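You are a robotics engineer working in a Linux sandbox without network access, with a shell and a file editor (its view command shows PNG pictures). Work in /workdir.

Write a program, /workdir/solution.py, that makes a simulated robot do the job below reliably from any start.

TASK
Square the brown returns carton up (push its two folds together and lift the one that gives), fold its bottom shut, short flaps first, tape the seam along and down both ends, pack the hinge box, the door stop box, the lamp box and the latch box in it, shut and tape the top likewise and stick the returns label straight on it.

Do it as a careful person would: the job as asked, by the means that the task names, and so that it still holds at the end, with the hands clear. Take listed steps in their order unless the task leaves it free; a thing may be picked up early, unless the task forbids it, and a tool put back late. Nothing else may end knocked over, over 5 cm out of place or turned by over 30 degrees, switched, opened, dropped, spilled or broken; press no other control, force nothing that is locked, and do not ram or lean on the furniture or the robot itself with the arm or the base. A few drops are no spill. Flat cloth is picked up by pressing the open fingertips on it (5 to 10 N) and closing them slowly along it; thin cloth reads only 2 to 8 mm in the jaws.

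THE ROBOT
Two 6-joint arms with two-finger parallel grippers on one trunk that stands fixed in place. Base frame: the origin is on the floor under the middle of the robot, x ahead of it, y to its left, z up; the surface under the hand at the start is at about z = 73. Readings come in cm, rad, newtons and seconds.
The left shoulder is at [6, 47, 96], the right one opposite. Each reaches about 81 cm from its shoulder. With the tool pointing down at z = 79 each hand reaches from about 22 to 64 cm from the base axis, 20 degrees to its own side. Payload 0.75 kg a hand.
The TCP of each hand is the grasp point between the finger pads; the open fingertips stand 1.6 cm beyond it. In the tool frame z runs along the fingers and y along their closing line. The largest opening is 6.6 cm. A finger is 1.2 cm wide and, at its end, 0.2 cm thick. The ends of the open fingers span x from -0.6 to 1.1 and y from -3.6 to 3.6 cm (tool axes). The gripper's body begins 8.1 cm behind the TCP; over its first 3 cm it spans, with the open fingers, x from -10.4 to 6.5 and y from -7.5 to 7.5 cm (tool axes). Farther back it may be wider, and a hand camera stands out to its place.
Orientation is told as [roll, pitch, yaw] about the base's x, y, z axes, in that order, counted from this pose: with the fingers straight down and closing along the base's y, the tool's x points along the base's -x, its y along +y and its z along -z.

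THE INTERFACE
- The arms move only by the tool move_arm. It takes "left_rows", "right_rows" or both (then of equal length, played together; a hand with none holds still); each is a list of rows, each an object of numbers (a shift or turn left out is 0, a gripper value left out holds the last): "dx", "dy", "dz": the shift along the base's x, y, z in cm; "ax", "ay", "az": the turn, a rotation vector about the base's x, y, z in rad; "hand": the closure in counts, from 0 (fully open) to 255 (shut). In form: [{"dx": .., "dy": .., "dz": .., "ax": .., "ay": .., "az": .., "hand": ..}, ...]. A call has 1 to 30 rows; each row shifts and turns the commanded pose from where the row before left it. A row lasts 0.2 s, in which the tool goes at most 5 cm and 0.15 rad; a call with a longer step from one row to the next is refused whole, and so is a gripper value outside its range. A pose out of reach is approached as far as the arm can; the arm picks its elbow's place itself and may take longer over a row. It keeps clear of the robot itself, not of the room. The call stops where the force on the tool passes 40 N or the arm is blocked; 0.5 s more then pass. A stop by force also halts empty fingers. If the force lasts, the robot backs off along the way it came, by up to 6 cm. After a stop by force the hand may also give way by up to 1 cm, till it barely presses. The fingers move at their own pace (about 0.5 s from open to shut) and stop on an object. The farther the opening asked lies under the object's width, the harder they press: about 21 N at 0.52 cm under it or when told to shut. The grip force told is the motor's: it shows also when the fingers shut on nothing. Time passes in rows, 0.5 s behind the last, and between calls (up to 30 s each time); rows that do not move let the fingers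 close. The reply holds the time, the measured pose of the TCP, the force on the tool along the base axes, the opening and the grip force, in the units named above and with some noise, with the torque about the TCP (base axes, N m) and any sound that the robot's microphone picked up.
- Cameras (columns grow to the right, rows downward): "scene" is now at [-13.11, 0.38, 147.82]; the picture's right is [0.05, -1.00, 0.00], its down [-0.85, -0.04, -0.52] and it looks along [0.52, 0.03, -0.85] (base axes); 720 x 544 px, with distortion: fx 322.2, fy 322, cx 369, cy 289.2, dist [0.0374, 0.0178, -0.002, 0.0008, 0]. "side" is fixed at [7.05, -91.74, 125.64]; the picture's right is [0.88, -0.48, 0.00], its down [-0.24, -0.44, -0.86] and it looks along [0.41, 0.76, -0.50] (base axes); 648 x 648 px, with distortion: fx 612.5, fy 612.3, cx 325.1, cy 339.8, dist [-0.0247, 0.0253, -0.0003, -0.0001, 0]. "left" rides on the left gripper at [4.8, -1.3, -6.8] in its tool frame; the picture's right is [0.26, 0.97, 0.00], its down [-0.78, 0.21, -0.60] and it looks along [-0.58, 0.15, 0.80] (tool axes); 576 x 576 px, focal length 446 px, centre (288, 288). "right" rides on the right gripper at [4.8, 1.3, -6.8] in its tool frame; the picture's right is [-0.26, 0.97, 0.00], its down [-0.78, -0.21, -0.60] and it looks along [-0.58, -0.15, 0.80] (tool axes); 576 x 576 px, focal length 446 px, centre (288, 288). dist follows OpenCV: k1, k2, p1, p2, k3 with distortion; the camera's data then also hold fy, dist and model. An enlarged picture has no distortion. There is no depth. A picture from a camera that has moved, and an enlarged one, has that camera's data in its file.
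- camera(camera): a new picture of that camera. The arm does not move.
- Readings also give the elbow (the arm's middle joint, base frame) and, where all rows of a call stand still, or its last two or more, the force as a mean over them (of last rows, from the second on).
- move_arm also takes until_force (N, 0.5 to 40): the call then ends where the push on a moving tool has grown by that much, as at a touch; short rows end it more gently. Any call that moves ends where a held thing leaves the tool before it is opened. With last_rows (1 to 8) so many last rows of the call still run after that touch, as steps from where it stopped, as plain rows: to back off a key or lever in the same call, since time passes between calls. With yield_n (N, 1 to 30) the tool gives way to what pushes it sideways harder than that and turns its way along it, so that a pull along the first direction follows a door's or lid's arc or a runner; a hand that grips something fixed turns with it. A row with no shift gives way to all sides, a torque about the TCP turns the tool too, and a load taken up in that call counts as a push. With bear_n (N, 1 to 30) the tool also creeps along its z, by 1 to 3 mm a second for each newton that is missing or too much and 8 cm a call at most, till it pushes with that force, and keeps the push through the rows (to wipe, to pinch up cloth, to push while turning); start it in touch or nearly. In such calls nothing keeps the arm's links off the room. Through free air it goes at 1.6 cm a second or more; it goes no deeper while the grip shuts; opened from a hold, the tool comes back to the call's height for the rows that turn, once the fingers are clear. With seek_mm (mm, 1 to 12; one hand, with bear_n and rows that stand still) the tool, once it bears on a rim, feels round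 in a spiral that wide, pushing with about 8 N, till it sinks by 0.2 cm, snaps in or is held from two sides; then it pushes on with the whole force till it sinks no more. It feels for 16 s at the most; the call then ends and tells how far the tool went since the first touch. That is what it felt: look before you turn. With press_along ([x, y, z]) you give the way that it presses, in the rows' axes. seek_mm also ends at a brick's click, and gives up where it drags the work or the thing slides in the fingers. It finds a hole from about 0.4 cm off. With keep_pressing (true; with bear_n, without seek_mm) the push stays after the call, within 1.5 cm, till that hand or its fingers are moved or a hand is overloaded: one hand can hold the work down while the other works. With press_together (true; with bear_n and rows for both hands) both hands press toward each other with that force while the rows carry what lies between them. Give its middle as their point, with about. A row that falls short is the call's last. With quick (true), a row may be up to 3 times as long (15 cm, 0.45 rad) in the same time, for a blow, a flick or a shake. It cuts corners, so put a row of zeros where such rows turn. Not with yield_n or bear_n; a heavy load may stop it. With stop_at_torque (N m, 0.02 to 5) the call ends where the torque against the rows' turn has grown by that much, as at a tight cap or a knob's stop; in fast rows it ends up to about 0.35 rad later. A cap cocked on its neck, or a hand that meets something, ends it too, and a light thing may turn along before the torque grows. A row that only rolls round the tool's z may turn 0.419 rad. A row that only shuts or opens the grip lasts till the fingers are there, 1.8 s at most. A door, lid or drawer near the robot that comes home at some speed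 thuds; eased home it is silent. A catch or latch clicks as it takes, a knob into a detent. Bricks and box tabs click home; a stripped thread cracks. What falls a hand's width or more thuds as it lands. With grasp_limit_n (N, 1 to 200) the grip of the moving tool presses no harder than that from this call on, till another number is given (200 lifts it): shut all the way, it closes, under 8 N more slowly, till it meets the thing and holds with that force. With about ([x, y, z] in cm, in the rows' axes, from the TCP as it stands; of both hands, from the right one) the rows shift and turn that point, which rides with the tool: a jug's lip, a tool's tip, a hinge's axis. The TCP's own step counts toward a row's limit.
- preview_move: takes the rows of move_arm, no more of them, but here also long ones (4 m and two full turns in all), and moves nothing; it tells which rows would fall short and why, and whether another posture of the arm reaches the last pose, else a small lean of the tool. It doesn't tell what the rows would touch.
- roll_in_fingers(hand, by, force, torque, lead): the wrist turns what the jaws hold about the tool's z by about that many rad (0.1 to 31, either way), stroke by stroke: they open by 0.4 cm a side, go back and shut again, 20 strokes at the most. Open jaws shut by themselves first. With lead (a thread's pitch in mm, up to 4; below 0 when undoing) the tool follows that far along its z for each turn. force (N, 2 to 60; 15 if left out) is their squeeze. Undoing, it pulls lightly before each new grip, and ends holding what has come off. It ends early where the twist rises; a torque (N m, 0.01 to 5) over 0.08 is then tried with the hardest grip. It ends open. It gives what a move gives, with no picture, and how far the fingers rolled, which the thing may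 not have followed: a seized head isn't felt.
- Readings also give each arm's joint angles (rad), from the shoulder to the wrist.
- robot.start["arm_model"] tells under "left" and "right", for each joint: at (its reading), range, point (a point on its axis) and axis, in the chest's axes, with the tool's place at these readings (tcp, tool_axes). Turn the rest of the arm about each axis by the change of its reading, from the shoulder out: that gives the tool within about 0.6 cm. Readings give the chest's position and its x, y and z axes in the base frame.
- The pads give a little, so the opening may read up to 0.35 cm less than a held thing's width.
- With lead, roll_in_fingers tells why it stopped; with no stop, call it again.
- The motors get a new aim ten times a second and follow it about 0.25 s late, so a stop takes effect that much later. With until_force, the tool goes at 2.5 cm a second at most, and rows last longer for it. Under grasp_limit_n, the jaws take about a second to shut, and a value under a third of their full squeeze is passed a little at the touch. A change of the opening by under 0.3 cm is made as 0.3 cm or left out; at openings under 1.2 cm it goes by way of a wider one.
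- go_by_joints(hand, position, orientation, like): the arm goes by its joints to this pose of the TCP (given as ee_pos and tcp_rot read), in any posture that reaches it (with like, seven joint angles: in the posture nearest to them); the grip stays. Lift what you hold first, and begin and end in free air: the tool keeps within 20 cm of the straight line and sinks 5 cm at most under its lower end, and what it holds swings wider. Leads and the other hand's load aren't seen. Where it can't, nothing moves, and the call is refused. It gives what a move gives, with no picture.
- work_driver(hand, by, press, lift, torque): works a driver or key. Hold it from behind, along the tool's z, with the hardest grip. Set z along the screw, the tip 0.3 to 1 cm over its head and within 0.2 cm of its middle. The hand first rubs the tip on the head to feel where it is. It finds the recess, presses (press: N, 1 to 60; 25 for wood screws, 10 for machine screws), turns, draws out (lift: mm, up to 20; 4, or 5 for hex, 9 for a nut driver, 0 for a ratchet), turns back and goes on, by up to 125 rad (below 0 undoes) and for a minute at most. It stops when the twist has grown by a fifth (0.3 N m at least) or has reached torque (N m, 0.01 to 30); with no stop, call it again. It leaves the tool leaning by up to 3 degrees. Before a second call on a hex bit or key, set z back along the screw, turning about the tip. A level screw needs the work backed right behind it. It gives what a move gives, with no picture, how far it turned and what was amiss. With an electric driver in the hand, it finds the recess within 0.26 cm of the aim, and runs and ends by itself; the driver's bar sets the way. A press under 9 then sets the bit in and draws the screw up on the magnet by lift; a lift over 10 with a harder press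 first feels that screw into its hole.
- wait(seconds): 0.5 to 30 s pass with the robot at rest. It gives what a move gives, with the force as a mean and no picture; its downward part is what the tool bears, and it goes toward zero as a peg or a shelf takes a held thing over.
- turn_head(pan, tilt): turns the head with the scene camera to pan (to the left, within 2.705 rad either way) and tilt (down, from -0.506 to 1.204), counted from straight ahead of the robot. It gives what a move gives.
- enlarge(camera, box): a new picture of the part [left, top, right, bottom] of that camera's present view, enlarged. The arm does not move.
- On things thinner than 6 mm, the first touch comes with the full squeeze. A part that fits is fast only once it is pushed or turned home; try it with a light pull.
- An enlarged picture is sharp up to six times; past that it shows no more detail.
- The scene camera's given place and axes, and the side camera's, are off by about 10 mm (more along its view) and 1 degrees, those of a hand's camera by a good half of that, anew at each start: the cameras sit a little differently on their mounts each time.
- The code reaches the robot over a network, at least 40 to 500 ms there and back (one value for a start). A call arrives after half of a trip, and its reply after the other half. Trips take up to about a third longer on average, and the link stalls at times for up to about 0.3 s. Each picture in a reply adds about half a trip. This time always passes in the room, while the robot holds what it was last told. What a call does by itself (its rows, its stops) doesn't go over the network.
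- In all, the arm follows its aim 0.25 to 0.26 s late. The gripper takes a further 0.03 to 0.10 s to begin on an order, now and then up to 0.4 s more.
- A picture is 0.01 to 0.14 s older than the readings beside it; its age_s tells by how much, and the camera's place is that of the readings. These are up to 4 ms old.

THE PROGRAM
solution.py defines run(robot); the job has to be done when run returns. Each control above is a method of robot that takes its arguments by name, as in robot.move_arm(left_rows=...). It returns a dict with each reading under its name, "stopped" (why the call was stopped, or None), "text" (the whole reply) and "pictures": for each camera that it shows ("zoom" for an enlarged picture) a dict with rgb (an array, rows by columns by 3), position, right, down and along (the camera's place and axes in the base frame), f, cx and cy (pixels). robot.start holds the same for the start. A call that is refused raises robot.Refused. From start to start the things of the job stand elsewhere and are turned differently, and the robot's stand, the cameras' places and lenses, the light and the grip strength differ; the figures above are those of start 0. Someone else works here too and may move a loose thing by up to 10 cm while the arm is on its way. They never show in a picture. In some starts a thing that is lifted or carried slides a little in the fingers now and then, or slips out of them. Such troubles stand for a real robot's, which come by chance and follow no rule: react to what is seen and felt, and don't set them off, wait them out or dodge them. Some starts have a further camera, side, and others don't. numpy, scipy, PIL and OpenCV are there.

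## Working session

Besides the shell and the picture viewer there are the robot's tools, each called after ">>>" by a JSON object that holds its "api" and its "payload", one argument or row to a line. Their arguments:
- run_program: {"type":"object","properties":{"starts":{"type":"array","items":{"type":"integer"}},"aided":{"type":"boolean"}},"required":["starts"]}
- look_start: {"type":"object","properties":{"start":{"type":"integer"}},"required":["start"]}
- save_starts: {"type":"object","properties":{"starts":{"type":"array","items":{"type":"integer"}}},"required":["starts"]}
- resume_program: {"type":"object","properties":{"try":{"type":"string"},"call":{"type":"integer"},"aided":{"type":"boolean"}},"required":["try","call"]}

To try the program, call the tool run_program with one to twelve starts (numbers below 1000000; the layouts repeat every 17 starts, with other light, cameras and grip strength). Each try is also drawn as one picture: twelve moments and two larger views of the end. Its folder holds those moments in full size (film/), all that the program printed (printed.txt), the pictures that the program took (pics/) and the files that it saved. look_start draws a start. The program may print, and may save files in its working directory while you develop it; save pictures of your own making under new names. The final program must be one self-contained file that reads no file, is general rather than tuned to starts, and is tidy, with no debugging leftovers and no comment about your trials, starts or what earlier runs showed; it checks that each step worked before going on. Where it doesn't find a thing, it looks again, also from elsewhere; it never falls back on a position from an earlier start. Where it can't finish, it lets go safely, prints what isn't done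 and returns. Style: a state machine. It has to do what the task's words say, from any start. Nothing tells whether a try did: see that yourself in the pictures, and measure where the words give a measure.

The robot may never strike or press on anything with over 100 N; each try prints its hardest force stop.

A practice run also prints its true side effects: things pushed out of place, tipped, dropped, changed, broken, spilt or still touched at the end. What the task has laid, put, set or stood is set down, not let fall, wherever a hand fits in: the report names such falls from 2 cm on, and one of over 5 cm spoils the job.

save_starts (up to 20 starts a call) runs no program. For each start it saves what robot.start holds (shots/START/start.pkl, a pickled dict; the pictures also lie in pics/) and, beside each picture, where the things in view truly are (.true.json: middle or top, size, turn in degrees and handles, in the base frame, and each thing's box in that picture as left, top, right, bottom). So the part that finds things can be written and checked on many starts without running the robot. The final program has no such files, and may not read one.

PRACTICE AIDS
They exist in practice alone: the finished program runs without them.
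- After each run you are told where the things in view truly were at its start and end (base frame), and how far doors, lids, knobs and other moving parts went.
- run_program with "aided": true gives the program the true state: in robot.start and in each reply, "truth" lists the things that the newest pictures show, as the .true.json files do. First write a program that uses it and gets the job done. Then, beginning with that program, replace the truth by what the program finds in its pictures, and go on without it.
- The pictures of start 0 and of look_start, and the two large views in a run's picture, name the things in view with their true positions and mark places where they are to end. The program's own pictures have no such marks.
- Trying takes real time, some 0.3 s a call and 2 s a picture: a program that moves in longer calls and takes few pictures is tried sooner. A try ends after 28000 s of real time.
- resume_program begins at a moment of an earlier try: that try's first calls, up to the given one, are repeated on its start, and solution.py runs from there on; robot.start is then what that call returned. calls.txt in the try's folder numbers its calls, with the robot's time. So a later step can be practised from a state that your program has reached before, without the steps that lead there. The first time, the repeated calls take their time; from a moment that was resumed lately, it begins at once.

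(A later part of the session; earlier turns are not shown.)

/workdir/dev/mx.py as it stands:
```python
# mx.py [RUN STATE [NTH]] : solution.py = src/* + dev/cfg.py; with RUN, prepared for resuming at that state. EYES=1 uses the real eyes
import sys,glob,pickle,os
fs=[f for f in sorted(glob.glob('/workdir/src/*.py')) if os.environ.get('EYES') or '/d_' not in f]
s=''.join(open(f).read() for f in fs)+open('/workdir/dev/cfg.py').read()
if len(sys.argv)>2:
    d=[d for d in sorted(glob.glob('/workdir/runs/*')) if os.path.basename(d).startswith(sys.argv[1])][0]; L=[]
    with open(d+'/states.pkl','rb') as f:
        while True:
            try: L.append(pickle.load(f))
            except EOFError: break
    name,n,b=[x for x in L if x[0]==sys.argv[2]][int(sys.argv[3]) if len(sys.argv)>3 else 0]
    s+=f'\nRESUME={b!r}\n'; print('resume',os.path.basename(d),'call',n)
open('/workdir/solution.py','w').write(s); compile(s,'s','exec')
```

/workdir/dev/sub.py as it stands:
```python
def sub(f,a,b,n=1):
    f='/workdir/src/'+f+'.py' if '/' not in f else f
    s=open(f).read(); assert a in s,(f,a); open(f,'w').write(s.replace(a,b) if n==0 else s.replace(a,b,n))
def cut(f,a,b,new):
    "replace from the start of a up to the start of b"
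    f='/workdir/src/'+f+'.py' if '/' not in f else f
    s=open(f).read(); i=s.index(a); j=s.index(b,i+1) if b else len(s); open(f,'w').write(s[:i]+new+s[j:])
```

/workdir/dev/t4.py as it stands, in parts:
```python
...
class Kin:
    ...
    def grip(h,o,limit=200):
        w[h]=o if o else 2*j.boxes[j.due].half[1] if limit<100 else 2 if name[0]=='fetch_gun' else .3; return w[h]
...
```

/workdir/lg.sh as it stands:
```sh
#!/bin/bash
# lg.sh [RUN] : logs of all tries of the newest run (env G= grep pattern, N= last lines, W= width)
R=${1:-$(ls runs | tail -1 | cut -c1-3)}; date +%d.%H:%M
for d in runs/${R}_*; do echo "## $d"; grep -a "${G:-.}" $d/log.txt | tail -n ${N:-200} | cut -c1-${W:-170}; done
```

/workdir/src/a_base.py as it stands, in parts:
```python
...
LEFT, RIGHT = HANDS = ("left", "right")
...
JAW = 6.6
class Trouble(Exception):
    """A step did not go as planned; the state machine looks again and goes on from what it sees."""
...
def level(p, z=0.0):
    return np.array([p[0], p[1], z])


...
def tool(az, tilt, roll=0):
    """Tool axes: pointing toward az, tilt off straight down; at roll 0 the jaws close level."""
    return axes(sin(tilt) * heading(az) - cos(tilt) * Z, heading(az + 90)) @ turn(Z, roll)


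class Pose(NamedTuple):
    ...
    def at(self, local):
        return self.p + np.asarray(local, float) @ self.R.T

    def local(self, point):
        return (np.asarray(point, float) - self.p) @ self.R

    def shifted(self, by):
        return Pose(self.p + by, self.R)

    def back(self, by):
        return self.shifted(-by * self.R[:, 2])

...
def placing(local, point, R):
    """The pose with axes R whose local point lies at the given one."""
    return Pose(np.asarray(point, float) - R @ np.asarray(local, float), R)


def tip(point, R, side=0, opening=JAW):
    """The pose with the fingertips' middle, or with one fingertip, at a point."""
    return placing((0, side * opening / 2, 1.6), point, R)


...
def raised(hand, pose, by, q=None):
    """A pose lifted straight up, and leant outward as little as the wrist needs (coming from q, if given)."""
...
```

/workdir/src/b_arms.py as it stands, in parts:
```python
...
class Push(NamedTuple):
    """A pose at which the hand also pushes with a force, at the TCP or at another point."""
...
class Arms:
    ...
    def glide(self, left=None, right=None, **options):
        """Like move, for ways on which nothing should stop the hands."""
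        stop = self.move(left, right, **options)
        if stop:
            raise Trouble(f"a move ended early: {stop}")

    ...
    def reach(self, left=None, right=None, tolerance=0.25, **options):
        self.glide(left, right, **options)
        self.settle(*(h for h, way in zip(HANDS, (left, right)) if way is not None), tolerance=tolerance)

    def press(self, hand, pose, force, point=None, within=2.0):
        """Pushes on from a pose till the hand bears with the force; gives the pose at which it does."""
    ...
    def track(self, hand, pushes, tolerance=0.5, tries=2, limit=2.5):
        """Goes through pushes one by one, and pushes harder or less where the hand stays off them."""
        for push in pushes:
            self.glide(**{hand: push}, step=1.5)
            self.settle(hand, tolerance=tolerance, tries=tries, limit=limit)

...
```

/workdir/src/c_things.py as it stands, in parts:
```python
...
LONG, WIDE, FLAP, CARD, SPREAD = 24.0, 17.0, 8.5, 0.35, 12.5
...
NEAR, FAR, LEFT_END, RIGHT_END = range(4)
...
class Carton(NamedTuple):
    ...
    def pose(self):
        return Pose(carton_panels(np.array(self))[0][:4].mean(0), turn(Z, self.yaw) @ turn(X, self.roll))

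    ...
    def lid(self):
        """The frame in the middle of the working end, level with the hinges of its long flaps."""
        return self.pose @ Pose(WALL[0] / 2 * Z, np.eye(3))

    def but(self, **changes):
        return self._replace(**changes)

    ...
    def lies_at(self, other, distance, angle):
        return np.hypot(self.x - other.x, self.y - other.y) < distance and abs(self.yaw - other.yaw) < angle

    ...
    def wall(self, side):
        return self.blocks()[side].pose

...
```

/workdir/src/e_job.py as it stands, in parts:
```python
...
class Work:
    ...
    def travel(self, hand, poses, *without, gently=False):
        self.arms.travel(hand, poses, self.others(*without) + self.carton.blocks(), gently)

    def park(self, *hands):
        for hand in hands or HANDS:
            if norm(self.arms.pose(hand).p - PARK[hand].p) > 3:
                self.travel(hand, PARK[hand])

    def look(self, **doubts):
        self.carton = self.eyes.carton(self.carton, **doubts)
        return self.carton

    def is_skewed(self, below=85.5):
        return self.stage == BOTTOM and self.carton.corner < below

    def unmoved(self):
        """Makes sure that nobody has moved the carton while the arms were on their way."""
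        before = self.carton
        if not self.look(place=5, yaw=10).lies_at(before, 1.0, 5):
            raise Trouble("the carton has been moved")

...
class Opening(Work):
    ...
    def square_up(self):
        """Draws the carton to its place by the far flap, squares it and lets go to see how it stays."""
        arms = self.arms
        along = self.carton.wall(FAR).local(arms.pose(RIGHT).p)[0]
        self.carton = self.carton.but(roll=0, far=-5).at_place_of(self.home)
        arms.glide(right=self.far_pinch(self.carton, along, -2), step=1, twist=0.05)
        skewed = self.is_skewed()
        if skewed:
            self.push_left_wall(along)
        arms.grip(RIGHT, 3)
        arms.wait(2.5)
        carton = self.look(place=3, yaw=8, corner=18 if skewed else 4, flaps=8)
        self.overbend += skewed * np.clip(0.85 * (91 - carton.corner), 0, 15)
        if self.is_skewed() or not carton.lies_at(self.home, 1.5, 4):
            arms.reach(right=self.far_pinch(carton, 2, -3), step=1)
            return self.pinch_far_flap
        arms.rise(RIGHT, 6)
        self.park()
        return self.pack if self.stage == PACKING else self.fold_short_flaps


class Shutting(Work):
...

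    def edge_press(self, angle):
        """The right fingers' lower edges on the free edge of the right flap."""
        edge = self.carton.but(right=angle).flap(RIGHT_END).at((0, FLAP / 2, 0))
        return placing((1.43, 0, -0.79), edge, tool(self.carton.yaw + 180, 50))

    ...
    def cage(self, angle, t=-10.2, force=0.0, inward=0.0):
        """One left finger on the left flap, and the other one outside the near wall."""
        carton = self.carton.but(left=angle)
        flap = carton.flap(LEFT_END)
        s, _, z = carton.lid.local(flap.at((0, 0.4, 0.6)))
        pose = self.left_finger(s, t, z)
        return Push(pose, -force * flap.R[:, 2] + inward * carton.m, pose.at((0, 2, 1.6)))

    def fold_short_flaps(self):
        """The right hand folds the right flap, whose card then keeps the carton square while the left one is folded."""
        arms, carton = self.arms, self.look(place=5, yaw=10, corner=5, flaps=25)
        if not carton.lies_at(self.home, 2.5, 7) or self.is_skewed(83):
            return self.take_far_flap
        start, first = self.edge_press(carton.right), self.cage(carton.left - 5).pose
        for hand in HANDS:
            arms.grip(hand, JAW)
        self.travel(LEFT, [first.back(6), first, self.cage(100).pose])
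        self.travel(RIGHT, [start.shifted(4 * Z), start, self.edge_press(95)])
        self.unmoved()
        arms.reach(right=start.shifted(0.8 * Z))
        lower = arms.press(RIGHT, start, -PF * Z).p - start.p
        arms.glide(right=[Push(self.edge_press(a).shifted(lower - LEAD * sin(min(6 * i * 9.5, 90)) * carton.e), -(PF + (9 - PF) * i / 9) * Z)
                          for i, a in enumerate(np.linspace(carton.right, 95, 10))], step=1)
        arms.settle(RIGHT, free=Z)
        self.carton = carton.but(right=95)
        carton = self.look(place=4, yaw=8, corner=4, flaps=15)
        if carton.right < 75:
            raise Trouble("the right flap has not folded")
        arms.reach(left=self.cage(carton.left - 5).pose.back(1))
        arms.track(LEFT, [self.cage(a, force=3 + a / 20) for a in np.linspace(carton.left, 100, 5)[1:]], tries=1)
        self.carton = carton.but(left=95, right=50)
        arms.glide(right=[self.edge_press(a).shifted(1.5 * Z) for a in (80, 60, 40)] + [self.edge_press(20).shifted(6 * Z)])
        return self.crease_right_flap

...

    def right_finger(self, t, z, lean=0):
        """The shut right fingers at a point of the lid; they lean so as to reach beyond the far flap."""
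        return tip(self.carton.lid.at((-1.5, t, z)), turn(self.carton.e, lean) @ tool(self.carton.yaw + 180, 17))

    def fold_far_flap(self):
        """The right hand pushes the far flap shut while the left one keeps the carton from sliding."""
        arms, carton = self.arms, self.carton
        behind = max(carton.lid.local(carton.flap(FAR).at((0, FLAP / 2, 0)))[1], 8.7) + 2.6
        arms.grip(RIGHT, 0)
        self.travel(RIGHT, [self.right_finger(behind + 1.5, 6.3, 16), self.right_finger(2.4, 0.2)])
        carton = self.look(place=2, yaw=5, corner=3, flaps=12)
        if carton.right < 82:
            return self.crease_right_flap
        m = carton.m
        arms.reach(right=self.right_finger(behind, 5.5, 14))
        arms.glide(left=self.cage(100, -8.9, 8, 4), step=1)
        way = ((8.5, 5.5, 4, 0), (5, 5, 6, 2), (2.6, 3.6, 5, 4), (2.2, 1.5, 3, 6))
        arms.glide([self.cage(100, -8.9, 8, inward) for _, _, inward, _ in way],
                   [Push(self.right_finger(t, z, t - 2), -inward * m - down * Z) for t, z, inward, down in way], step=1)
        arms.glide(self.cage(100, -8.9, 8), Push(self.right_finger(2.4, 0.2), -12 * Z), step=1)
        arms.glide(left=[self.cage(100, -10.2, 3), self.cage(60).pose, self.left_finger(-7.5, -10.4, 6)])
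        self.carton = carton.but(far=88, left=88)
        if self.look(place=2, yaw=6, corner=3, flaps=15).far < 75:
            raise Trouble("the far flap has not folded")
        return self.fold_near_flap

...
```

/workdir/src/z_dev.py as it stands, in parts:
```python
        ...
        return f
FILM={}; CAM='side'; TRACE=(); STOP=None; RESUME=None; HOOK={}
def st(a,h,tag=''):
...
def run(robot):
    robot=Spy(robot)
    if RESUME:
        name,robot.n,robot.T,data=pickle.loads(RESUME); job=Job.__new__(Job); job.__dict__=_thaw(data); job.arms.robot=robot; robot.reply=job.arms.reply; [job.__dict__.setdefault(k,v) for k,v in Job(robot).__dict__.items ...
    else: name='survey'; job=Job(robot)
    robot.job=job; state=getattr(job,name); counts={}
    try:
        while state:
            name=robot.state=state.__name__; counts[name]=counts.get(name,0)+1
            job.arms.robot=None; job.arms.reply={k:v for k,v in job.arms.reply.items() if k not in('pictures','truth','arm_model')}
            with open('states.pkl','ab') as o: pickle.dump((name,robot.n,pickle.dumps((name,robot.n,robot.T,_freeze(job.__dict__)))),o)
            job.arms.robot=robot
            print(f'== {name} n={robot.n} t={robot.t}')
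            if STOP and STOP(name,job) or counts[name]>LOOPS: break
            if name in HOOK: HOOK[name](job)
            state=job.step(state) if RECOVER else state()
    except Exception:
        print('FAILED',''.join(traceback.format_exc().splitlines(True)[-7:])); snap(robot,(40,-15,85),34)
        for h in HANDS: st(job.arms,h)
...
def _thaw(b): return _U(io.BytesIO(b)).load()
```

>>> {"api": "resume_program", "payload": {
  "try": "071_start14",
  "call": 99,
  "aided": true
}}

```text
start 14: the program ran to its end; ended at 163 s after 25 calls; force stops 0; side effects: none; picture: runs/073_start14/film.png
truly, at the start (base frame, cm): brown returns carton middle [42.0, -11.8, 73.2], turned -90.0 degrees; hinge box middle [32.9, 24.1, 74.9], turned -95.0 degrees; brown returns carton inside top [37.5, -11.8, 81.8], turned -90.0 degrees; door stop box middle [31.9, 13.9, 75.4], turned -95.0 degrees; lamp box middle [40.7, 23.3, 76.3], turned -95.0 degrees; latch box middle [39.9, 13.1, 75.1], turned -95.0 degrees; returns label middle [51.9, 15.7, 80.5], turned -90.0 degrees; brown returns carton left bottom flap middle [33.0, -8.3, 73.9], turned to 0.0 degrees (shut 90.0, open 0.0); brown returns carton front bottom flap middle [32.6, -11.8, 73.2], turned to 0.0 degrees (shut 90.0, open 0.0); brown returns carton left wall middle [42.0, -8.3, 73.9], turned to 2.0 degrees (shut 90.0, open 0.0); brown returns carton back bottom flap middle [32.6, -28.8, 74.2], turned to 0.0 degrees (shut 90.0, open 0.0); brown returns carton back wall middle [42.0, -28.8, 74.2], turned to 178.0 degrees (shut 90.0, open 0.0); brown returns carton left top flap middle [51.0, -8.3, 73.9], turned to 0.0 degrees (shut 90.0, open 0.0); brown returns carton front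 top flap middle [51.4, -11.8, 73.2], turned to 0.0 degrees (shut 90.0, open 0.0); brown returns carton right bottom flap middle [33.0, -32.3, 73.5], turned to -0.0 degrees (shut 90.0, open 0.0); spares tray middle [36.4, 18.5, 73.6], turned -95.0 degrees
truly, at the end (base frame, cm): brown returns carton middle [34.5, -35.3, 86.6], turned -49.0 degrees; hinge box middle [32.9, 24.1, 74.9], turned -95.0 degrees; brown returns carton inside top [41.1, -29.6, 91.1], turned -49.0 degrees; door stop box middle [31.9, 13.9, 75.4], turned -95.0 degrees; lamp box middle [40.7, 23.3, 76.3], turned -95.0 degrees; latch box middle [39.9, 13.1, 75.1], turned -95.0 degrees; returns label middle [51.9, 15.7, 80.5], turned -90.0 degrees; brown returns carton left bottom flap middle [33.4, -20.7, 95.6], turned to 1.4 degrees (shut 90.0, open 0.0); brown returns carton left wall middle [33.3, -20.6, 86.6], turned to 87.7 degrees (shut 90.0, open 0.0); brown returns carton back bottom flap middle [48.6, -23.9, 96.0], turned to -9.3 degrees (shut 90.0, open 0.0); brown returns carton right bottom flap middle [47.0, -36.3, 93.7], turned to 55.8 degrees (shut 90.0, open 0.0); brown returns carton front bottom flap middle [34.5, -35.3, 96.0], turned to 0.0 degrees (shut 90.0, open 0.0); brown returns carton left top flap middle [33.3, -20.6, 77.7], turned to -0.8 degrees (shut 90.0, open 0.0); brown returns carton back wall middle [48.1, -24.4, 86.6], turned to 92.3 degrees (shut 90.0, open 0.0); brown returns carton front top flap middle [34.6, -35.2, 77.3], turned to 1.4 degrees (shut 90.0, open 0.0); brown returns carton right wall middle [49.3, -39.0, 86.6], turned to 87.7 degrees (shut 90.0, open 0.0)
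truly, parts that move: brown returns carton left bottom flap turns from 90 (shut) to 0 (open) degrees: 0 at the start, -0.1 to 11.3 on the way, 1.4 at the end; brown returns carton front bottom flap turns from 90 (shut) to 0 (open) degrees: 0 at the start, 0 to 0 on the way, 0 at the end; brown returns carton left wall turns from 90 (shut) to 0 (open) degrees: 2 at the start, 2 to 90.2 on the way, 87.7 at the end; brown returns carton back bottom flap turns from 90 (shut) to 0 (open) degrees: 0 at the start, -9.3 to 0 on the way, -9.3 at the end; brown returns carton back wall turns from 90 (shut) to 0 (open) degrees: 178 at the start, 89.8 to 178 on the way, 92.3 at the end; brown returns carton left top flap turns from 90 (shut) to 0 (open) degrees: 0 at the start, -1.3 to 0 on the way, -0.8 at the end; brown returns carton front top flap turns from 90 (shut) to 0 (open) degrees: 0 at the start, 0 to 1.4 on the way, 1.4 at the end; brown returns carton right bottom flap turns from 90 (shut) to 0 (open) degrees: -0 at the start, -0 to 98.8 on the way, 55.8 at the end
```

```bash
cd /workdir && ./lg.sh
```

```text
30.03:16
## runs/073_start14
== fold_short_flaps n=99 t=135.8
    carton n=101 (38.6,-22.2) yaw -58 roll 0 th 90.2 N0 F-7 L0 R-0 | 1 0 -1 1 up 0.1
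    carton n=108 (38.6,-22.2) yaw -58 roll -0 th 90.2 N0 F-7 L0 R-0 | 1 0 -1 1 up 0.1
    carton n=112 (39.8,-24.7) yaw -59 roll 0 th 87.8 N0 F-9 L-0 R95 | 1 0 -1 1 up 0.1
== crease_right_flap n=121 t=162.4
    carton n=122 (41.3,-29.8) yaw -49 roll 0 th 87.7 N0 F-9 L1 R56 | 1 0 -1 1 up 0.1
FAILED Traceback (most recent call last):
  File "solution.py", line 1676, in run
    state=job.step(state) if RECOVER else state()
                                          ~~~~~^^
  File "solution.py", line 1073, in crease_right_flap
    raise Trouble("the short flaps have not folded")
<run_path>.Trouble: the short flaps have not folded
   n=124 t=162.4 l p[ 29.5 -20.7  91.6] err[-0.2  0.1  0.3] P[-0.7  1.2 -7.9] F[-2.  10.7  0.5] w6.58
   n=124 t=162.4 r p[ 43.8 -31.5 105.9] err[ 0.   0.2 -0.1] P[0. 0. 0.] F[-4.2  0.3 -2.4] w6.59
```

```bash
cd /workdir && cat > /tmp/p.py <<'EOF'
exec(open('/workdir/dev/sub.py').read())
cut('e_job','    def fold_short_flaps(self','    def right_finger(self','''    def fold_right_flap(self):
        """Presses the right flap over by its edge; a push on its face would only slide the carton away."""
        arms, carton = self.arms, self.look(place=5, yaw=10, corner=5, flaps=25)
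        if not carton.lies_at(self.home, 2.5, 7) or self.is_skewed(83):
            return self.take_far_flap
        if carton.right > 45:
            return self.crease_right_flap
        start = self.edge_press(carton.right)
        arms.grip(RIGHT, JAW)
        self.travel(RIGHT, [start.shifted(4 * Z), start, self.edge_press(95)])
        self.unmoved()
        arms.reach(right=start.shifted(0.8 * Z))
        ahead = arms.press(RIGHT, start, -6 * Z).p - start.p - LEAD * carton.e
        arms.glide(right=[Push(self.edge_press(a).shifted(ahead), -(6 + a / 30) * Z)
                          for a in np.linspace(carton.right, 100, 10)[1:]], step=1)
        arms.glide(right=[self.edge_press(a).shifted(1.5 * Z) for a in (80, 60, 40)] + [self.edge_press(20).shifted(6 * Z)])
        self.carton = carton.but(right=55)
        return self.crease_right_flap

    def astride(self, s, z):
        """The right fingers on either side of the right wall."""
        return tip(self.carton.lid.at((s, 0, z)), tool(self.carton.yaw + 180, 5, 90))

    def crease_right_flap(self):
        """Pinches the right flap toward its wall, so that it springs back no further than level."""
        arms = self.arms
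        carton = self.look(place=4, yaw=8, corner=4, flaps=18)
        if carton.right < 35:
            raise Trouble("the right flap has not folded")
        first = self.cage(carton.left).pose
        for hand in HANDS:
            arms.grip(hand, JAW)
        self.travel(RIGHT, [raised(RIGHT, self.astride(10.5, 9), 0), self.astride(10.5, -2.85)])
        self.travel(LEFT, [self.cage(carton.left - 5).pose.back(6), first, self.cage(100).pose])
        self.unmoved()
        arms.reach(left=first, right=self.astride(10.5, 6))
        arms.glide(right=[Push(self.astride(10.5, -2.85), -4 * Z), Push(self.astride(11.5, -2.85), -2 * Z)], step=1.5)
        for opening in (1.7, 1.3, 3):
            arms.grip(RIGHT, opening)
        self.carton = carton.but(right=130)
        return self.fold_left_flap

    def fold_left_flap(self):
        """The left hand pushes the left flap shut and stays on it, while the right one still holds the right wall."""
        arms = self.arms
        carton = self.look(place=2, yaw=5, corner=3, flaps=12)
        arms.track(LEFT, [self.cage(a, force=3 + a / 20) for a in np.linspace(carton.left, 100, 5)[1:]], tries=1)
        arms.grip(RIGHT, JAW)
        arms.glide(right=self.astride(11.5, 6.5), step=3)
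        self.carton = carton.but(left=95, right=88)
        if self.look(place=2, yaw=5, corner=3, flaps=18).left < 80:
            raise Trouble("the left flap has not folded")
        return self.fold_far_flap

''')
sub('e_job','self.fold_short_flaps','self.fold_right_flap',0); sub('f_job','self.fold_short_flaps','self.fold_right_flap',0)
sub('z_dev',"job.__dict__=_thaw(data);","job.__dict__=_thaw(data); name=RENAME.get(name,name);")
sub('z_dev',"FILM={};","RENAME={'fold_short_flaps':'fold_right_flap'}; FILM={};")
EOF
python3 /tmp/p.py && cat > dev/cfg.py <<'EOF'
LEAD=2.0
STOP=lambda n,j:n=='fetch_gun'
EOF
python3 dev/mx.py 071_start14 fold_short_flaps 1
```

```text
resume 071_start14 call 99
```

>>> {"api": "resume_program", "payload": {
  "try": "071_start14",
  "call": 99,
  "aided": true
}}

```text
start 14: the program ran to its end; ended at 157 s after 18 calls; force stops 0; side effects: none; picture: runs/074_start14/film.png
truly, at the start (base frame, cm): brown returns carton middle [42.0, -11.8, 73.2], turned -90.0 degrees; hinge box middle [32.9, 24.1, 74.9], turned -95.0 degrees; brown returns carton inside top [37.5, -11.8, 81.8], turned -90.0 degrees; door stop box middle [31.9, 13.9, 75.4], turned -95.0 degrees; lamp box middle [40.7, 23.3, 76.3], turned -95.0 degrees; latch box middle [39.9, 13.1, 75.1], turned -95.0 degrees; returns label middle [51.9, 15.7, 80.5], turned -90.0 degrees; brown returns carton left bottom flap middle [33.0, -8.3, 73.9], turned to 0.0 degrees (shut 90.0, open 0.0); brown returns carton front bottom flap middle [32.6, -11.8, 73.2], turned to 0.0 degrees (shut 90.0, open 0.0); brown returns carton left wall middle [42.0, -8.3, 73.9], turned to 2.0 degrees (shut 90.0, open 0.0); brown returns carton back bottom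 flap middle [32.6, -28.8, 74.2], turned to 0.0 degrees (shut 90.0, open 0.0); brown returns carton back wall middle [42.0, -28.8, 74.2], turned to 178.0 degrees (shut 90.0, open 0.0); brown returns carton left top flap middle [51.0, -8.3, 73.9], turned to 0.0 degrees (shut 90.0, open 0.0); brown returns carton front top flap middle [51.4, -11.8, 73.2], turned to 0.0 degrees (shut 90.0, open 0.0); brown returns carton right bottom flap middle [33.0, -32.3, 73.5], turned to -0.0 degrees (shut 90.0, open 0.0); spares tray middle [36.4, 18.5, 73.6], turned -95.0 degrees
truly, at the end (base frame, cm): brown returns carton middle [24.0, -14.9, 84.5], turned 11.0 degrees; hinge box middle [32.9, 24.1, 74.9], turned -95.0 degrees; brown returns carton inside top [32.9, -17.7, 87.6], turned 11.0 degrees; door stop box middle [31.9, 13.9, 75.4], turned -95.0 degrees; lamp box middle [40.7, 23.3, 76.3], turned -95.0 degrees; latch box middle [39.9, 13.1, 75.1], turned -95.0 degrees; returns label middle [51.9, 15.7, 80.5], turned -90.0 degrees; brown returns carton back top flap middle [39.1, -2.3, 84.7], turned to 0.6 degrees (shut 90.0, open 0.0); brown returns carton left top flap middle [26.7, -5.2, 96.1], turned to 0.0 degrees (shut 90.0, open 0.0); brown returns carton right top flap middle [34.8, -3.6, 73.3], turned to 1.2 degrees (shut 90.0, open 0.0); brown returns carton front top flap middle [22.1, -5.8, 84.5], turned to -1.1 degrees (shut 90.0, open 0.0); brown returns carton back wall middle [41.0, -11.5, 84.7], turned to 110.3 degrees (shut 90.0, open 0.0); spares tray middle [36.4, 18.5, 73.6], turned -95.0 degrees; brown returns carton left wall middle [28.4, -14.0, 96.1], turned to 69.7 degrees (shut 90.0, open 0.0); brown returns carton right wall middle [36.6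, -12.4, 73.2], turned to 69.7 degrees (shut 90.0, open 0.0); label feeder middle [54.5, 15.7, 76.7], turned -90.0 degrees
truly, parts that move: brown returns carton left bottom flap turns from 90 (shut) to 0 (open) degrees: 0 at the start, -0.7 to 0 on the way, -0.7 at the end; brown returns carton front bottom flap turns from 90 (shut) to 0 (open) degrees: 0 at the start, 0 to 0 on the way, 0 at the end; brown returns carton left wall turns from 90 (shut) to 0 (open) degrees: 2 at the start, 2 to 90.2 on the way, 69.7 at the end; brown returns carton back bottom flap turns from 90 (shut) to 0 (open) degrees: 0 at the start, -10.4 to 0 on the way, -10.4 at the end; brown returns carton back wall turns from 90 (shut) to 0 (open) degrees: 178 at the start, 89.8 to 178 on the way, 110.3 at the end; brown returns carton left top flap turns from 90 (shut) to 0 (open) degrees: 0 at the start, -0.8 to 0 on the way, 0 at the end; brown returns carton front top flap turns from 90 (shut) to 0 (open) degrees: 0 at the start, -1.1 to 0.7 on the way, -1.1 at the end; brown returns carton right bottom flap turns from 90 (shut) to 0 (open) degrees: -0 at the start, -0 to 38 on the way, 32 at the end
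```

```bash
cd /workdir && ./lg.sh
```

```text
30.03:17
## runs/074_start14
== fold_right_flap n=99 t=135.8
    carton n=101 (38.6,-22.2) yaw -58 roll 0 th 90.2 N0 F-7 L0 R-0 | 1 0 -1 1 up 0.1
    carton n=105 (38.6,-22.2) yaw -58 roll -0 th 90.2 N0 F-7 L0 R-0 | 1 0 -1 1 up 0.1
== crease_right_flap n=109 t=150.0
    carton n=110 (31.9,-11.2) yaw 27 roll -79 th 109.1 N1 F-1 L-1 R55 | -10 0 -1 32 up 2.2
FAILED     ~~~~~~~~~~~^^^^^^^^^^^^^^^^^^^^^^^^^^^^^^^^^^^^^^^^^^^^^^^^^^^^^^^^^^^^^^^^^^^^^^^^^^^^^
  File "solution.py", line 761, in travel
    self.arms.travel(hand, poses, self.others(*without) + self.carton.blocks(), gently)
    ~~~~~~~~~~~~~~~~^^^^^^^^^^^^^^^^^^^^^^^^^^^^^^^^^^^^^^^^^^^^^^^^^^^^^^^^^^^^^^^^^^^
  File "solution.py", line 531, in travel
    raise Trouble(f"the {hand} arm has no posture for {poses[0].p.round()}")
<run_path>.Trouble: the left arm has no posture for [ 10. -11.  99.]
   n=117 t=156.7 l p[ 26.7  49.9 100.9] err[0.3 0.1 0.1] P[0. 0. 0.] F[1.5 0.2 0.5] w6.59
   n=117 t=156.7 r p[35.9  5.4 88.2] err[-0.9  0.6 -0.1] P[0. 0. 0.] F[-3.7 -9.9 -0.7] w6.59
```

View /workdir/runs/074_start14/film.png

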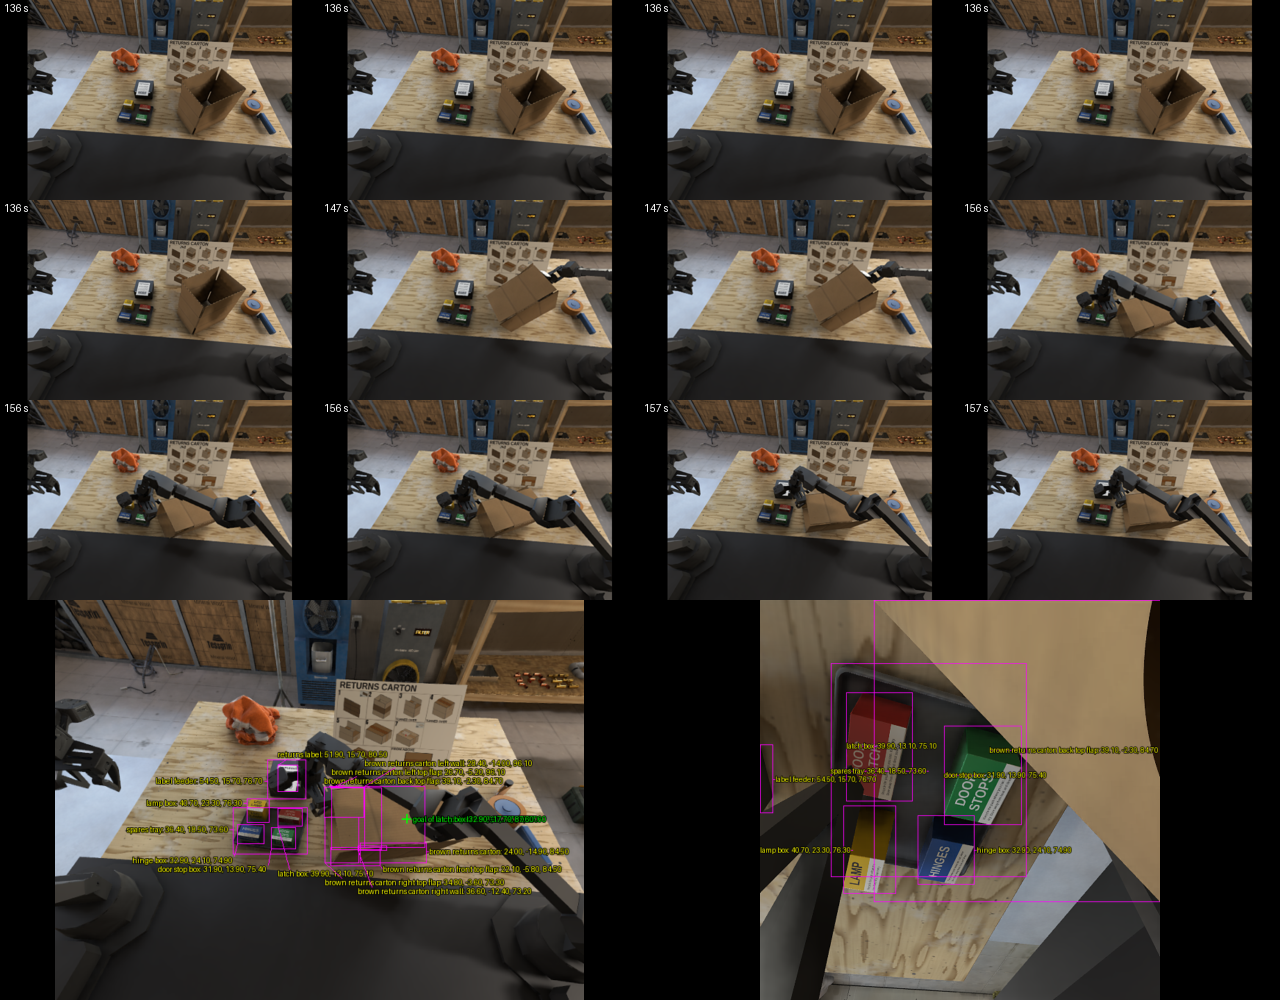

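```bash
cd /workdir && cat > /tmp/p.py <<'EOF'
exec(open('/workdir/dev/sub.py').read())
sub('e_job','placing((1.43, 0, -0.79), edge','placing((1.16, 0, 0.1), edge')
cut('e_job','        ahead = arms.press(RIGHT, start, -6','        arms.glide(right=[self.edge_press(a).shifted(1.5','''        lower = arms.press(RIGHT, start, -6 * Z).p - start.p
        for a in (6, 12, 20, 30, 45, 60, 80, 100):
            arms.glide(right=Push(self.edge_press(a).shifted(lower), -(6 + a / 30) * Z), step=1)
''')
EOF
python3 /tmp/p.py && cat > dev/cfg.py <<'EOF'
STOP=lambda n,j:n=='fetch_gun'
TRACE=('fold_right_flap',); FILM={'fold_right_flap':20}; CAM='scene'
EOF
python3 dev/mx.py 071_start14 fold_short_flaps 1
```

```text
resume 071_start14 call 99
```

>>> {"api": "resume_program", "payload": {
  "try": "071_start14",
  "call": 99,
  "aided": true
}}

```text
start 14: the program ran to its end; ended at 192 s after 65 calls; force stops 1, the hardest at 44 N; side effects: returns carton is still touched; returns carton left is still touched; returns carton left bottom is still touched; returns carton back bottom is still touched; returns carton front bottom is still touched; picture: runs/075_start14/film.png
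truly, at the start (base frame, cm): brown returns carton middle [42.0, -11.8, 73.2], turned -90.0 degrees; hinge box middle [32.9, 24.1, 74.9], turned -95.0 degrees; brown returns carton inside top [37.5, -11.8, 81.8], turned -90.0 degrees; door stop box middle [31.9, 13.9, 75.4], turned -95.0 degrees; lamp box middle [40.7, 23.3, 76.3], turned -95.0 degrees; latch box middle [39.9, 13.1, 75.1], turned -95.0 degrees; returns label middle [51.9, 15.7, 80.5], turned -90.0 degrees; brown returns carton left bottom flap middle [33.0, -8.3, 73.9], turned to 0.0 degrees (shut 90.0, open 0.0); brown returns carton front bottom flap middle [32.6, -11.8, 73.2], turned to 0.0 degrees (shut 90.0, open 0.0); brown returns carton left wall middle [42.0, -8.3, 73.9], turned to 2.0 degrees (shut 90.0, open 0.0); brown returns carton back bottom flap middle [32.6, -28.8, 74.2], turned to 0.0 degrees (shut 90.0, open 0.0); brown returns carton back wall middle [42.0, -28.8, 74.2], turned to 178.0 degrees (shut 90.0, open 0.0); brown returns carton left top flap middle [51.0, -8.3, 73.9], turned to 0.0 degrees (shut 90.0, open 0.0); brown returns carton front top flap middle [51.4, -11.8, 73.2], turned to 0.0 degrees (shut 90.0, open 0.0); brown returns carton right bottom flap middle [33.0, -32.3, 73.5], turned to -0.0 degrees (shut 90.0, open 0.0); spares tray middle [36.4, 18.5, 73.6], turned -95.0 degrees
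truly, at the end (base frame, cm): brown returns carton middle [25.7, -27.7, 88.8], turned -40.0 degrees; hinge box middle [32.9, 24.1, 74.9], turned -95.0 degrees; door stop box middle [31.9, 13.9, 75.4], turned -95.0 degrees; lamp box middle [40.7, 23.3, 76.3], turned -95.0 degrees; latch box middle [39.9, 13.1, 75.1], turned -95.0 degrees; returns label middle [51.9, 15.7, 80.5], turned -90.0 degrees; brown returns carton left bottom flap middle [23.9, -15.1, 89.6], turned to 122.1 degrees (shut 90.0, open 0.0); brown returns carton back bottom flap middle [32.0, -14.5, 98.6], turned to 29.7 degrees (shut 90.0, open 0.0); brown returns carton left wall middle [21.7, -13.2, 86.3], turned to 92.4 degrees (shut 90.0, open 0.0); brown returns carton right bottom flap middle [35.0, -25.2, 96.6], turned to 84.1 degrees (shut 90.0, open 0.0); brown returns carton front bottom flap middle [22.8, -27.2, 97.7], turned to -5.0 degrees (shut 90.0, open 0.0); brown returns carton back wall middle [35.8, -13.7, 90.4], turned to 87.6 degrees (shut 90.0, open 0.0); brown returns carton right wall middle [39.8, -28.2, 92.9], turned to 92.4 degrees (shut 90.0, open 0.0); brown returns carton front top flap middle [28.2, -28.6, 79.8], turned to -1.1 degrees (shut 90.0, open 0.0); brown returns carton left top flap middle [24.3, -14.1, 77.7], turned to 1.0 degrees (shut 90.0, open 0.0); brown returns carton right top flap middle [42.2, -29.0, 84.3], turned to 0.5 degrees (shut 90.0, open 0.0)
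truly, parts that move: brown returns carton left bottom flap turns from 90 (shut) to 0 (open) degrees: 0 at the start, 0 to 122.1 on the way, 122.1 at the end; brown returns carton front bottom flap turns from 90 (shut) to 0 (open) degrees: 0 at the start, -5.2 to 0 on the way, -5 at the end; brown returns carton left wall turns from 90 (shut) to 0 (open) degrees: 2 at the start, 2 to 92.4 on the way, 92.4 at the end; brown returns carton back bottom flap turns from 90 (shut) to 0 (open) degrees: 0 at the start, -8.3 to 29.8 on the way, 29.7 at the end; brown returns carton back wall turns from 90 (shut) to 0 (open) degrees: 178 at the start, 87.6 to 178 on the way, 87.6 at the end; brown returns carton left top flap turns from 90 (shut) to 0 (open) degrees: 0 at the start, -1.3 to 5.9 on the way, 1 at the end; brown returns carton front top flap turns from 90 (shut) to 0 (open) degrees: 0 at the start, -1.1 to 1.1 on the way, -1.1 at the end; brown returns carton right bottom flap turns from 90 (shut) to 0 (open) degrees: -0 at the start, -0 to 158.4 on the way, 84.1 at the end
```

```bash
cd /workdir && ./lg.sh
```

```text
30.03:20
## runs/075_start14
== fold_right_flap n=99 t=135.8
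    carton n=101 (38.6,-22.2) yaw -58 roll 0 th 90.2 N0 F-7 L0 R-0 | 1 0 -1 1 up 0.1
      ~ (38.6,-22.2) yaw -58 roll 0 th 90.2 N0 F-7 L0 R-0 | 1 0 -1 1 up 0.1
   n=103 t=137.8 r p[ 27.1 -54.  101.1] err[-0.1 -0.  -0.1] P[0. 0. 0.] F[ 3.  -0.8  1.1] w6.59
   n=104 t=139.4 r p[ 37.8 -44.1 104.4] err[ 0.1 -0.1  0. ] P[0. 0. 0.] F[-5.1  0.9 -3.2] w6.59
   n=105 t=140.7 r p[ 44.6 -31.8 104.7] err[ 0.1 -0.1 -0. ] P[0. 0. 0.] F[-7.7 -0.6 -2.4] w6.59
    carton n=106 (38.6,-22.2) yaw -58 roll -0 th 90.2 N0 F-7 L0 R-0 | 1 0 -1 1 up 0.1
      ~ (38.6,-22.2) yaw -58 roll -0 th 90.2 N0 F-7 L0 R-0 | 1 1 -1 1 up 0.1
   n=108 t=141.8 r p[ 44.7 -31.8 101.6] err[ 0.  -0.1 -0.1] P[0. 0. 0.] F[ 1.2 -0.1  2.6] w6.59
      ~ (38.7,-22.1) yaw -58 roll 0 th 90.2 N0 F-7 L0 R1 | 0 0 -1 1 up 0.1
   n=110 t=142.9 r p[ 44.6 -31.7 100.7] err[ 0.1 -0.2  0. ] P[-0. -0. -6.] F[ 3.9  0.2 11.4] w6.58
      ~ (38.7,-22.1) yaw -58 roll 0 th 90.2 N0 F-7 L0 R5 | 1 2 -1 1 up 0.1
   n=112 t=143.8 r p[ 44.3 -31.2 100.6] err[-0.  0. -0.] P[-0.  -0.  -6.2] F[ 8.7 -0.3  4.6] w6.59
      ~ (38.6,-22.2) yaw -58 roll -0 th 90.2 N0 F-7 L0 R9 | 1 0 -1 1 up 0.1
   n=114 t=144.7 r p[ 43.8 -30.6 100.5] err[-0.   0.2 -0.1] P[-0.  -0.  -6.4] F[ 9.9 -0.5  4.9] w6.59
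      ~ (38.6,-22.1) yaw -58 roll 0 th 89.7 N0 F-7 L0 R16 | 1 1 -1 1 up 0.1
   n=116 t=145.8 r p[ 43.3 -29.8 100.3] err[-0.1  0.4 -0.1] P[-0.  -0.  -6.7] F[ 7.3 -2.1  6.7] w6.59
      ~ (38.6,-22.1) yaw -58 roll -0 th 89.6 N0 F-7 L0 R27 | 1 1 -1 1 up 0.1
   n=118 t=146.9 r p[ 42.5 -28.4  99.6] err[-0.   0.1 -0.1] P[-0. -0. -7.] F[ 7.2 -0.7  5.6] w6.59
      ~ (38.6,-22.1) yaw -58 roll -0 th 89.6 N0 F-7 L0 R44 | 1 1 -1 1 up 0.1
   n=120 t=148.2 r p[ 41.4 -26.8  98.2] err[ 0.1 -0.1 -0.1] P[-0.  -0.  -7.5] F[6.6 0.  4.4] w6.59
      ~ (38.6,-22.1) yaw -58 roll -0 th 89.6 N0 F-7 L0 R63 | 1 1 -1 1 up 0.1
   n=122 t=149.5 r p[ 40.5 -25.3  96. ] err[ 0.3 -0.4  0.4] P[-0. -0. -8.] F[1.2 2.7 6.9] w6.59
      ~ (38.3,-22.9) yaw -55 roll 0 th 87.3 N0 F-8 L0 R83 | 1 1 -1 1 up 0.1
   n=124 t=150.8 r p[ 40.  -25.   93.1] err[0.2 0.1 0.5] P[-0.  -0.  -8.7] F[ 1.3 -0.1  7. ] w6.59
      ~ (38.5,-22.9) yaw -55 roll -0 th 87.7 N0 F-8 L0 R98 | 1 2 -1 1 up 0.1
   n=126 t=152.1 r p[ 40.2 -24.9  90.8] err[ 0.1  0.  -0.1] P[-0.  -0.  -9.3] F[ 4.1 -0.7 17.6] w6.58
      ~ (38.3,-23.0) yaw -55 roll 0 th 87.5 N0 F-8 L0 R51 | 1 1 -1 1 up 0.1
   n=128 t=155.0 r p[ 43.1 -29.6 106. ] err[0.1 0.1 0.2] P[0. 0. 0.] F[-3.6  0.3 -3.1] w6.59
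== crease_right_flap n=128 t=155.0
    carton n=129 (38.3,-23.0) yaw -55 roll 0 th 87.5 N0 F-8 L0 R51 | 1 1 -1 1 up 0.1
    carton n=136 (38.3,-23.0) yaw -55 roll 0 th 87.5 N0 F-8 L0 R51 | 1 1 -1 1 up 0.1
   ! 140 169.4 ['stopped in row 1 (right hand): the held thing left the tool; the commanded pose is now the measured one']
== fold_left_flap n=141 t=170.2
    carton n=142 (38.2,-23.0) yaw -54 roll 0 th 86.5 N0 F-7 L-0 R140 | 1 1 -1 1 up 0.1
    carton n=152 (37.8,-26.8) yaw -46 roll 0 th 88.3 N-0 F-7 L98 R85 | -0 1 -1 1 up 0.1
== fold_far_flap n=152 t=180.0
    carton n=157 (34.4,-23.4) yaw -46 roll 0 th 91.4 N-0 F-8 L121 R84 | -0 1 -1 1 up 2.1
   ! 162 191.3 ['stopped in row 8 (right hand): the force on the tool passed its limit at 44 N (the readings are from after the stop); the commanded pose is now the measu
FAILED     arms.glide([self.cage(100, -8.9, 8, inward) for _, _, inward, _ in way],
    ~~~~~~~~~~^^^^^^^^^^^^^^^^^^^^^^^^^^^^^^^^^^^^^^^^^^^^^^^^^^^^^^^^^^^^^^
               [Push(self.right_finger(t, z, t - 2), -inward * m - down * Z) for t, z, inward, down in way], step=1)
               ^^^^^^^^^^^^^^^^^^^^^^^^^^^^^^^^^^^^^^^^^^^^^^^^^^^^^^^^^^^^^^^^^^^^^^^^^^^^^^^^^^^^^^^^^^^^^^^^^^^^^
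  File "solution.py", line 464, in glide
    raise Trouble(f"a move ended early: {stop}")
<run_path>.Trouble: a move ended early: stopped in row 8 (right hand): the force on the tool passed its limit at 44 N (the readings are from after the stop); the commande
   n=164 t=191.3 l p[ 26.  -20.1  89.5] err[0. 0. 0.] P[0. 0. 0.] F[0.4 1.7 2.6] w6.58
   n=164 t=191.3 r p[ 39.5 -17.7 101. ] err[0. 0. 0.] P[0. 0. 0.] F[-2.3 -2.   1.6] w0.0
```

```bash
cd /workdir && cat > /tmp/p.py <<'EOF'
exec(open('/workdir/dev/sub.py').read())
cut('e_job','    def edge_press(self','    def right_finger(self','''    def edge_press(self, hand, angle):
        """A hand's fingers with their lower edges on the free edge of its short flap."""
        flap = self.carton.but(**{hand: angle}).flap(LEFT_END if hand == LEFT else RIGHT_END)
        return placing((1.16, 0, 0.1), flap.at((0, FLAP / 2, 0)), tool(self.carton.yaw + 180 * (hand == RIGHT), 50))

    def fold_short_flaps(self):
        """Presses each short flap over by its edge, as a push on its face would only slide the carton away."""
        arms, carton = self.arms, self.look(place=5, yaw=10, corner=5, flaps=25)
        if not carton.lies_at(self.home, 2.8, 8) or self.is_skewed(83):
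            self.park()
            return self.take_far_flap
        if min(carton.left, carton.right) > 36:
            return self.hold_left_flap
        hand, now = (RIGHT, carton.right) if carton.right <= 36 else (LEFT, carton.left)
        start, way = self.edge_press(hand, now), np.linspace(now, 97, 10)[1:]
        arms.grip(hand, JAW)
        self.travel(hand, [start.shifted(4 * Z), start, self.edge_press(hand, way[-1])])
        self.unmoved()
        arms.reach(**{hand: start.shifted(0.8 * Z)})
        lower = arms.press(hand, start, -6 * Z).p - start.p
        arms.glide(**{hand: [Push(self.edge_press(hand, a).shifted(lower), -(6 + a / 35) * Z) for a in way]}, step=0.7)
        arms.glide(**{hand: [self.edge_press(hand, a).shifted(up * Z) for a, up in ((80, 1.5), (60, 1.5), (40, 2), (25, 5))]})
        self.carton = carton.but(**{hand: 50})
        return self.fold_short_flaps

    def left_finger(self, s, t, z, tilt=60):
        """The open left hand, lying along the carton, with its near fingertip at a point of the lid."""
        return tip(self.carton.lid.at((s, t, z)), tool(self.carton.yaw, tilt), -1)

    def cage(self, angle, t=-10.2, down=0.0, inward=0.0):
        """One left finger on the left flap, and the other one outside the near wall."""
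        carton = self.carton.but(left=angle)
        s, _, z = carton.lid.local(carton.flap(LEFT_END).at((0, 0.4, 0.6)))
        pose = self.left_finger(s, t, z, 54)
        return Push(pose, inward * carton.m - down * Z, pose.at((0, 2, 1.6)))

    def hold_left_flap(self):
        arms, carton = self.arms, self.carton
        first = self.cage(carton.left - 10).pose
        arms.grip(LEFT, JAW)
        self.travel(LEFT, [first.back(7), first, self.cage(95).pose])
        self.unmoved()
        arms.reach(left=first.back(5))
        arms.reach(left=first)
        arms.track(LEFT, [self.cage(carton.left + f * (95 - carton.left), down=2 + 5 * f) for f in (0.3, 0.65, 1)], 0.3)
        self.carton = carton.but(left=95)
        if self.look(place=2, yaw=5, corner=3, flaps=15).left < 83:
            raise Trouble("the left flap is not held down")
        return self.crease_right_flap

    def crease_right_flap(self):
        """Pinches the right flap toward its wall, so that it springs back no further than level."""
        arms, carton = self.arms, self.carton
        above, low, astride = (tip(carton.lid.at((s, 0, z)), tool(carton.yaw + 180, 5, 90))
                               for s, z in ((10.5, 9), (10.5, -2.85), (11.5, -2.85)))
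        arms.grip(RIGHT, JAW)
        self.travel(RIGHT, [raised(RIGHT, above, 0), low])
        arms.reach(right=above.shifted(-3 * Z))
        arms.glide(right=[Push(low, -4 * Z), Push(astride, -2 * Z)], step=1.5)
        for opening in (1.7, 1.1, JAW):
            arms.grip(RIGHT, opening)
        arms.glide(right=astride.shifted(9 * Z), step=3)
        self.carton = carton.but(right=88)
        return self.fold_far_flap

''')
sub('e_job','self.fold_right_flap','self.fold_short_flaps',0); sub('f_job','self.fold_right_flap','self.fold_short_flaps',0)
sub('z_dev',"RENAME={'fold_short_flaps':'fold_right_flap'}","RENAME={}")
sub('e_job','self.cage(100, -8.9, 8','self.cage(95, -8.9, 7',0)
sub('e_job','self.cage(100, -10.2, 3)','self.cage(92, -10.2, 3)',0)
EOF
python3 /tmp/p.py && cat > dev/cfg.py <<'EOF'
STOP=lambda n,j:n=='fetch_gun'
TRACE=('hold_left_flap','fold_far_flap','fold_near_flap'); FILM={'fold_far_flap':20,'fold_near_flap':20}; CAM='scene'
EOF
python3 dev/mx.py 071_start14 fold_short_flaps 1
```

```text
resume 071_start14 call 99
```

>>> {"api": "resume_program", "payload": {
  "try": "071_start14",
  "call": 99,
  "aided": true
}}

```text
start 14: the program ran to its end; ended at 159 s after 21 calls; force stops 0; side effects: returns carton left bottom is still touched; picture: runs/076_start14/film.png
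truly, at the start (base frame, cm): brown returns carton middle [42.0, -11.8, 73.2], turned -90.0 degrees; hinge box middle [32.9, 24.1, 74.9], turned -95.0 degrees; brown returns carton inside top [37.5, -11.8, 81.8], turned -90.0 degrees; door stop box middle [31.9, 13.9, 75.4], turned -95.0 degrees; lamp box middle [40.7, 23.3, 76.3], turned -95.0 degrees; latch box middle [39.9, 13.1, 75.1], turned -95.0 degrees; returns label middle [51.9, 15.7, 80.5], turned -90.0 degrees; brown returns carton left bottom flap middle [33.0, -8.3, 73.9], turned to 0.0 degrees (shut 90.0, open 0.0); brown returns carton front bottom flap middle [32.6, -11.8, 73.2], turned to 0.0 degrees (shut 90.0, open 0.0); brown returns carton left wall middle [42.0, -8.3, 73.9], turned to 2.0 degrees (shut 90.0, open 0.0); brown returns carton back bottom flap middle [32.6, -28.8, 74.2], turned to 0.0 degrees (shut 90.0, open 0.0); brown returns carton back wall middle [42.0, -28.8, 74.2], turned to 178.0 degrees (shut 90.0, open 0.0); brown returns carton left top flap middle [51.0, -8.3, 73.9], turned to 0.0 degrees (shut 90.0, open 0.0); brown returns carton front top flap middle [51.4, -11.8, 73.2], turned to 0.0 degrees (shut 90.0, open 0.0); brown returns carton right bottom flap middle [33.0, -32.3, 73.5], turned to -0.0 degrees (shut 90.0, open 0.0); spares tray middle [36.4, 18.5, 73.6], turned -95.0 degrees
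truly, at the end (base frame, cm): brown returns carton middle [31.4, -28.4, 86.6], turned -53.0 degrees; hinge box middle [32.9, 24.1, 74.9], turned -95.0 degrees; brown returns carton inside top [38.3, -23.1, 91.1], turned -53.0 degrees; door stop box middle [31.9, 13.9, 75.4], turned -95.0 degrees; lamp box middle [40.7, 23.3, 76.3], turned -95.0 degrees; latch box middle [39.9, 13.1, 75.1], turned -95.0 degrees; brown returns carton left bottom flap middle [31.1, -13.7, 95.6], turned to 0.2 degrees (shut 90.0, open 0.0); brown returns carton right bottom flap middle [44.0, -30.4, 94.1], turned to 49.4 degrees (shut 90.0, open 0.0); brown returns carton left wall middle [31.1, -13.7, 86.6], turned to 87.4 degrees (shut 90.0, open 0.0); brown returns carton front bottom flap middle [31.4, -28.4, 96.0], turned to 0.0 degrees (shut 90.0, open 0.0); brown returns carton back bottom flap middle [46.2, -18.0, 96.0], turned to -9.1 degrees (shut 90.0, open 0.0); brown returns carton right wall middle [45.9, -33.1, 86.6], turned to 87.4 degrees (shut 90.0, open 0.0); brown returns carton back wall middle [45.6, -18.4, 86.6], turned to 92.6 degrees (shut 90.0, open 0.0); brown returns carton left top flap middle [31.1, -13.6, 77.7], turned to -1.3 degrees (shut 90.0, open 0.0); brown returns carton front top flap middle [31.4, -28.3, 77.3], turned to 1.3 degrees (shut 90.0, open 0.0); brown returns carton back top flap middle [45.6, -18.5, 77.3], turned to 0.9 degrees (shut 90.0, open 0.0)
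truly, parts that move: brown returns carton left bottom flap turns from 90 (shut) to 0 (open) degrees: 0 at the start, -0.3 to 0.2 on the way, 0.2 at the end; brown returns carton front bottom flap turns from 90 (shut) to 0 (open) degrees: 0 at the start, 0 to 0 on the way, 0 at the end; brown returns carton left wall turns from 90 (shut) to 0 (open) degrees: 2 at the start, 2 to 90.2 on the way, 87.4 at the end; brown returns carton back bottom flap turns from 90 (shut) to 0 (open) degrees: 0 at the start, -9.1 to 0 on the way, -9.1 at the end; brown returns carton back wall turns from 90 (shut) to 0 (open) degrees: 178 at the start, 89.8 to 178 on the way, 92.6 at the end; brown returns carton left top flap turns from 90 (shut) to 0 (open) degrees: 0 at the start, -1.3 to 0 on the way, -1.3 at the end; brown returns carton front top flap turns from 90 (shut) to 0 (open) degrees: 0 at the start, 0 to 1.3 on the way, 1.3 at the end; brown returns carton right bottom flap turns from 90 (shut) to 0 (open) degrees: -0 at the start, -0 to 97.9 on the way, 49.4 at the end
```

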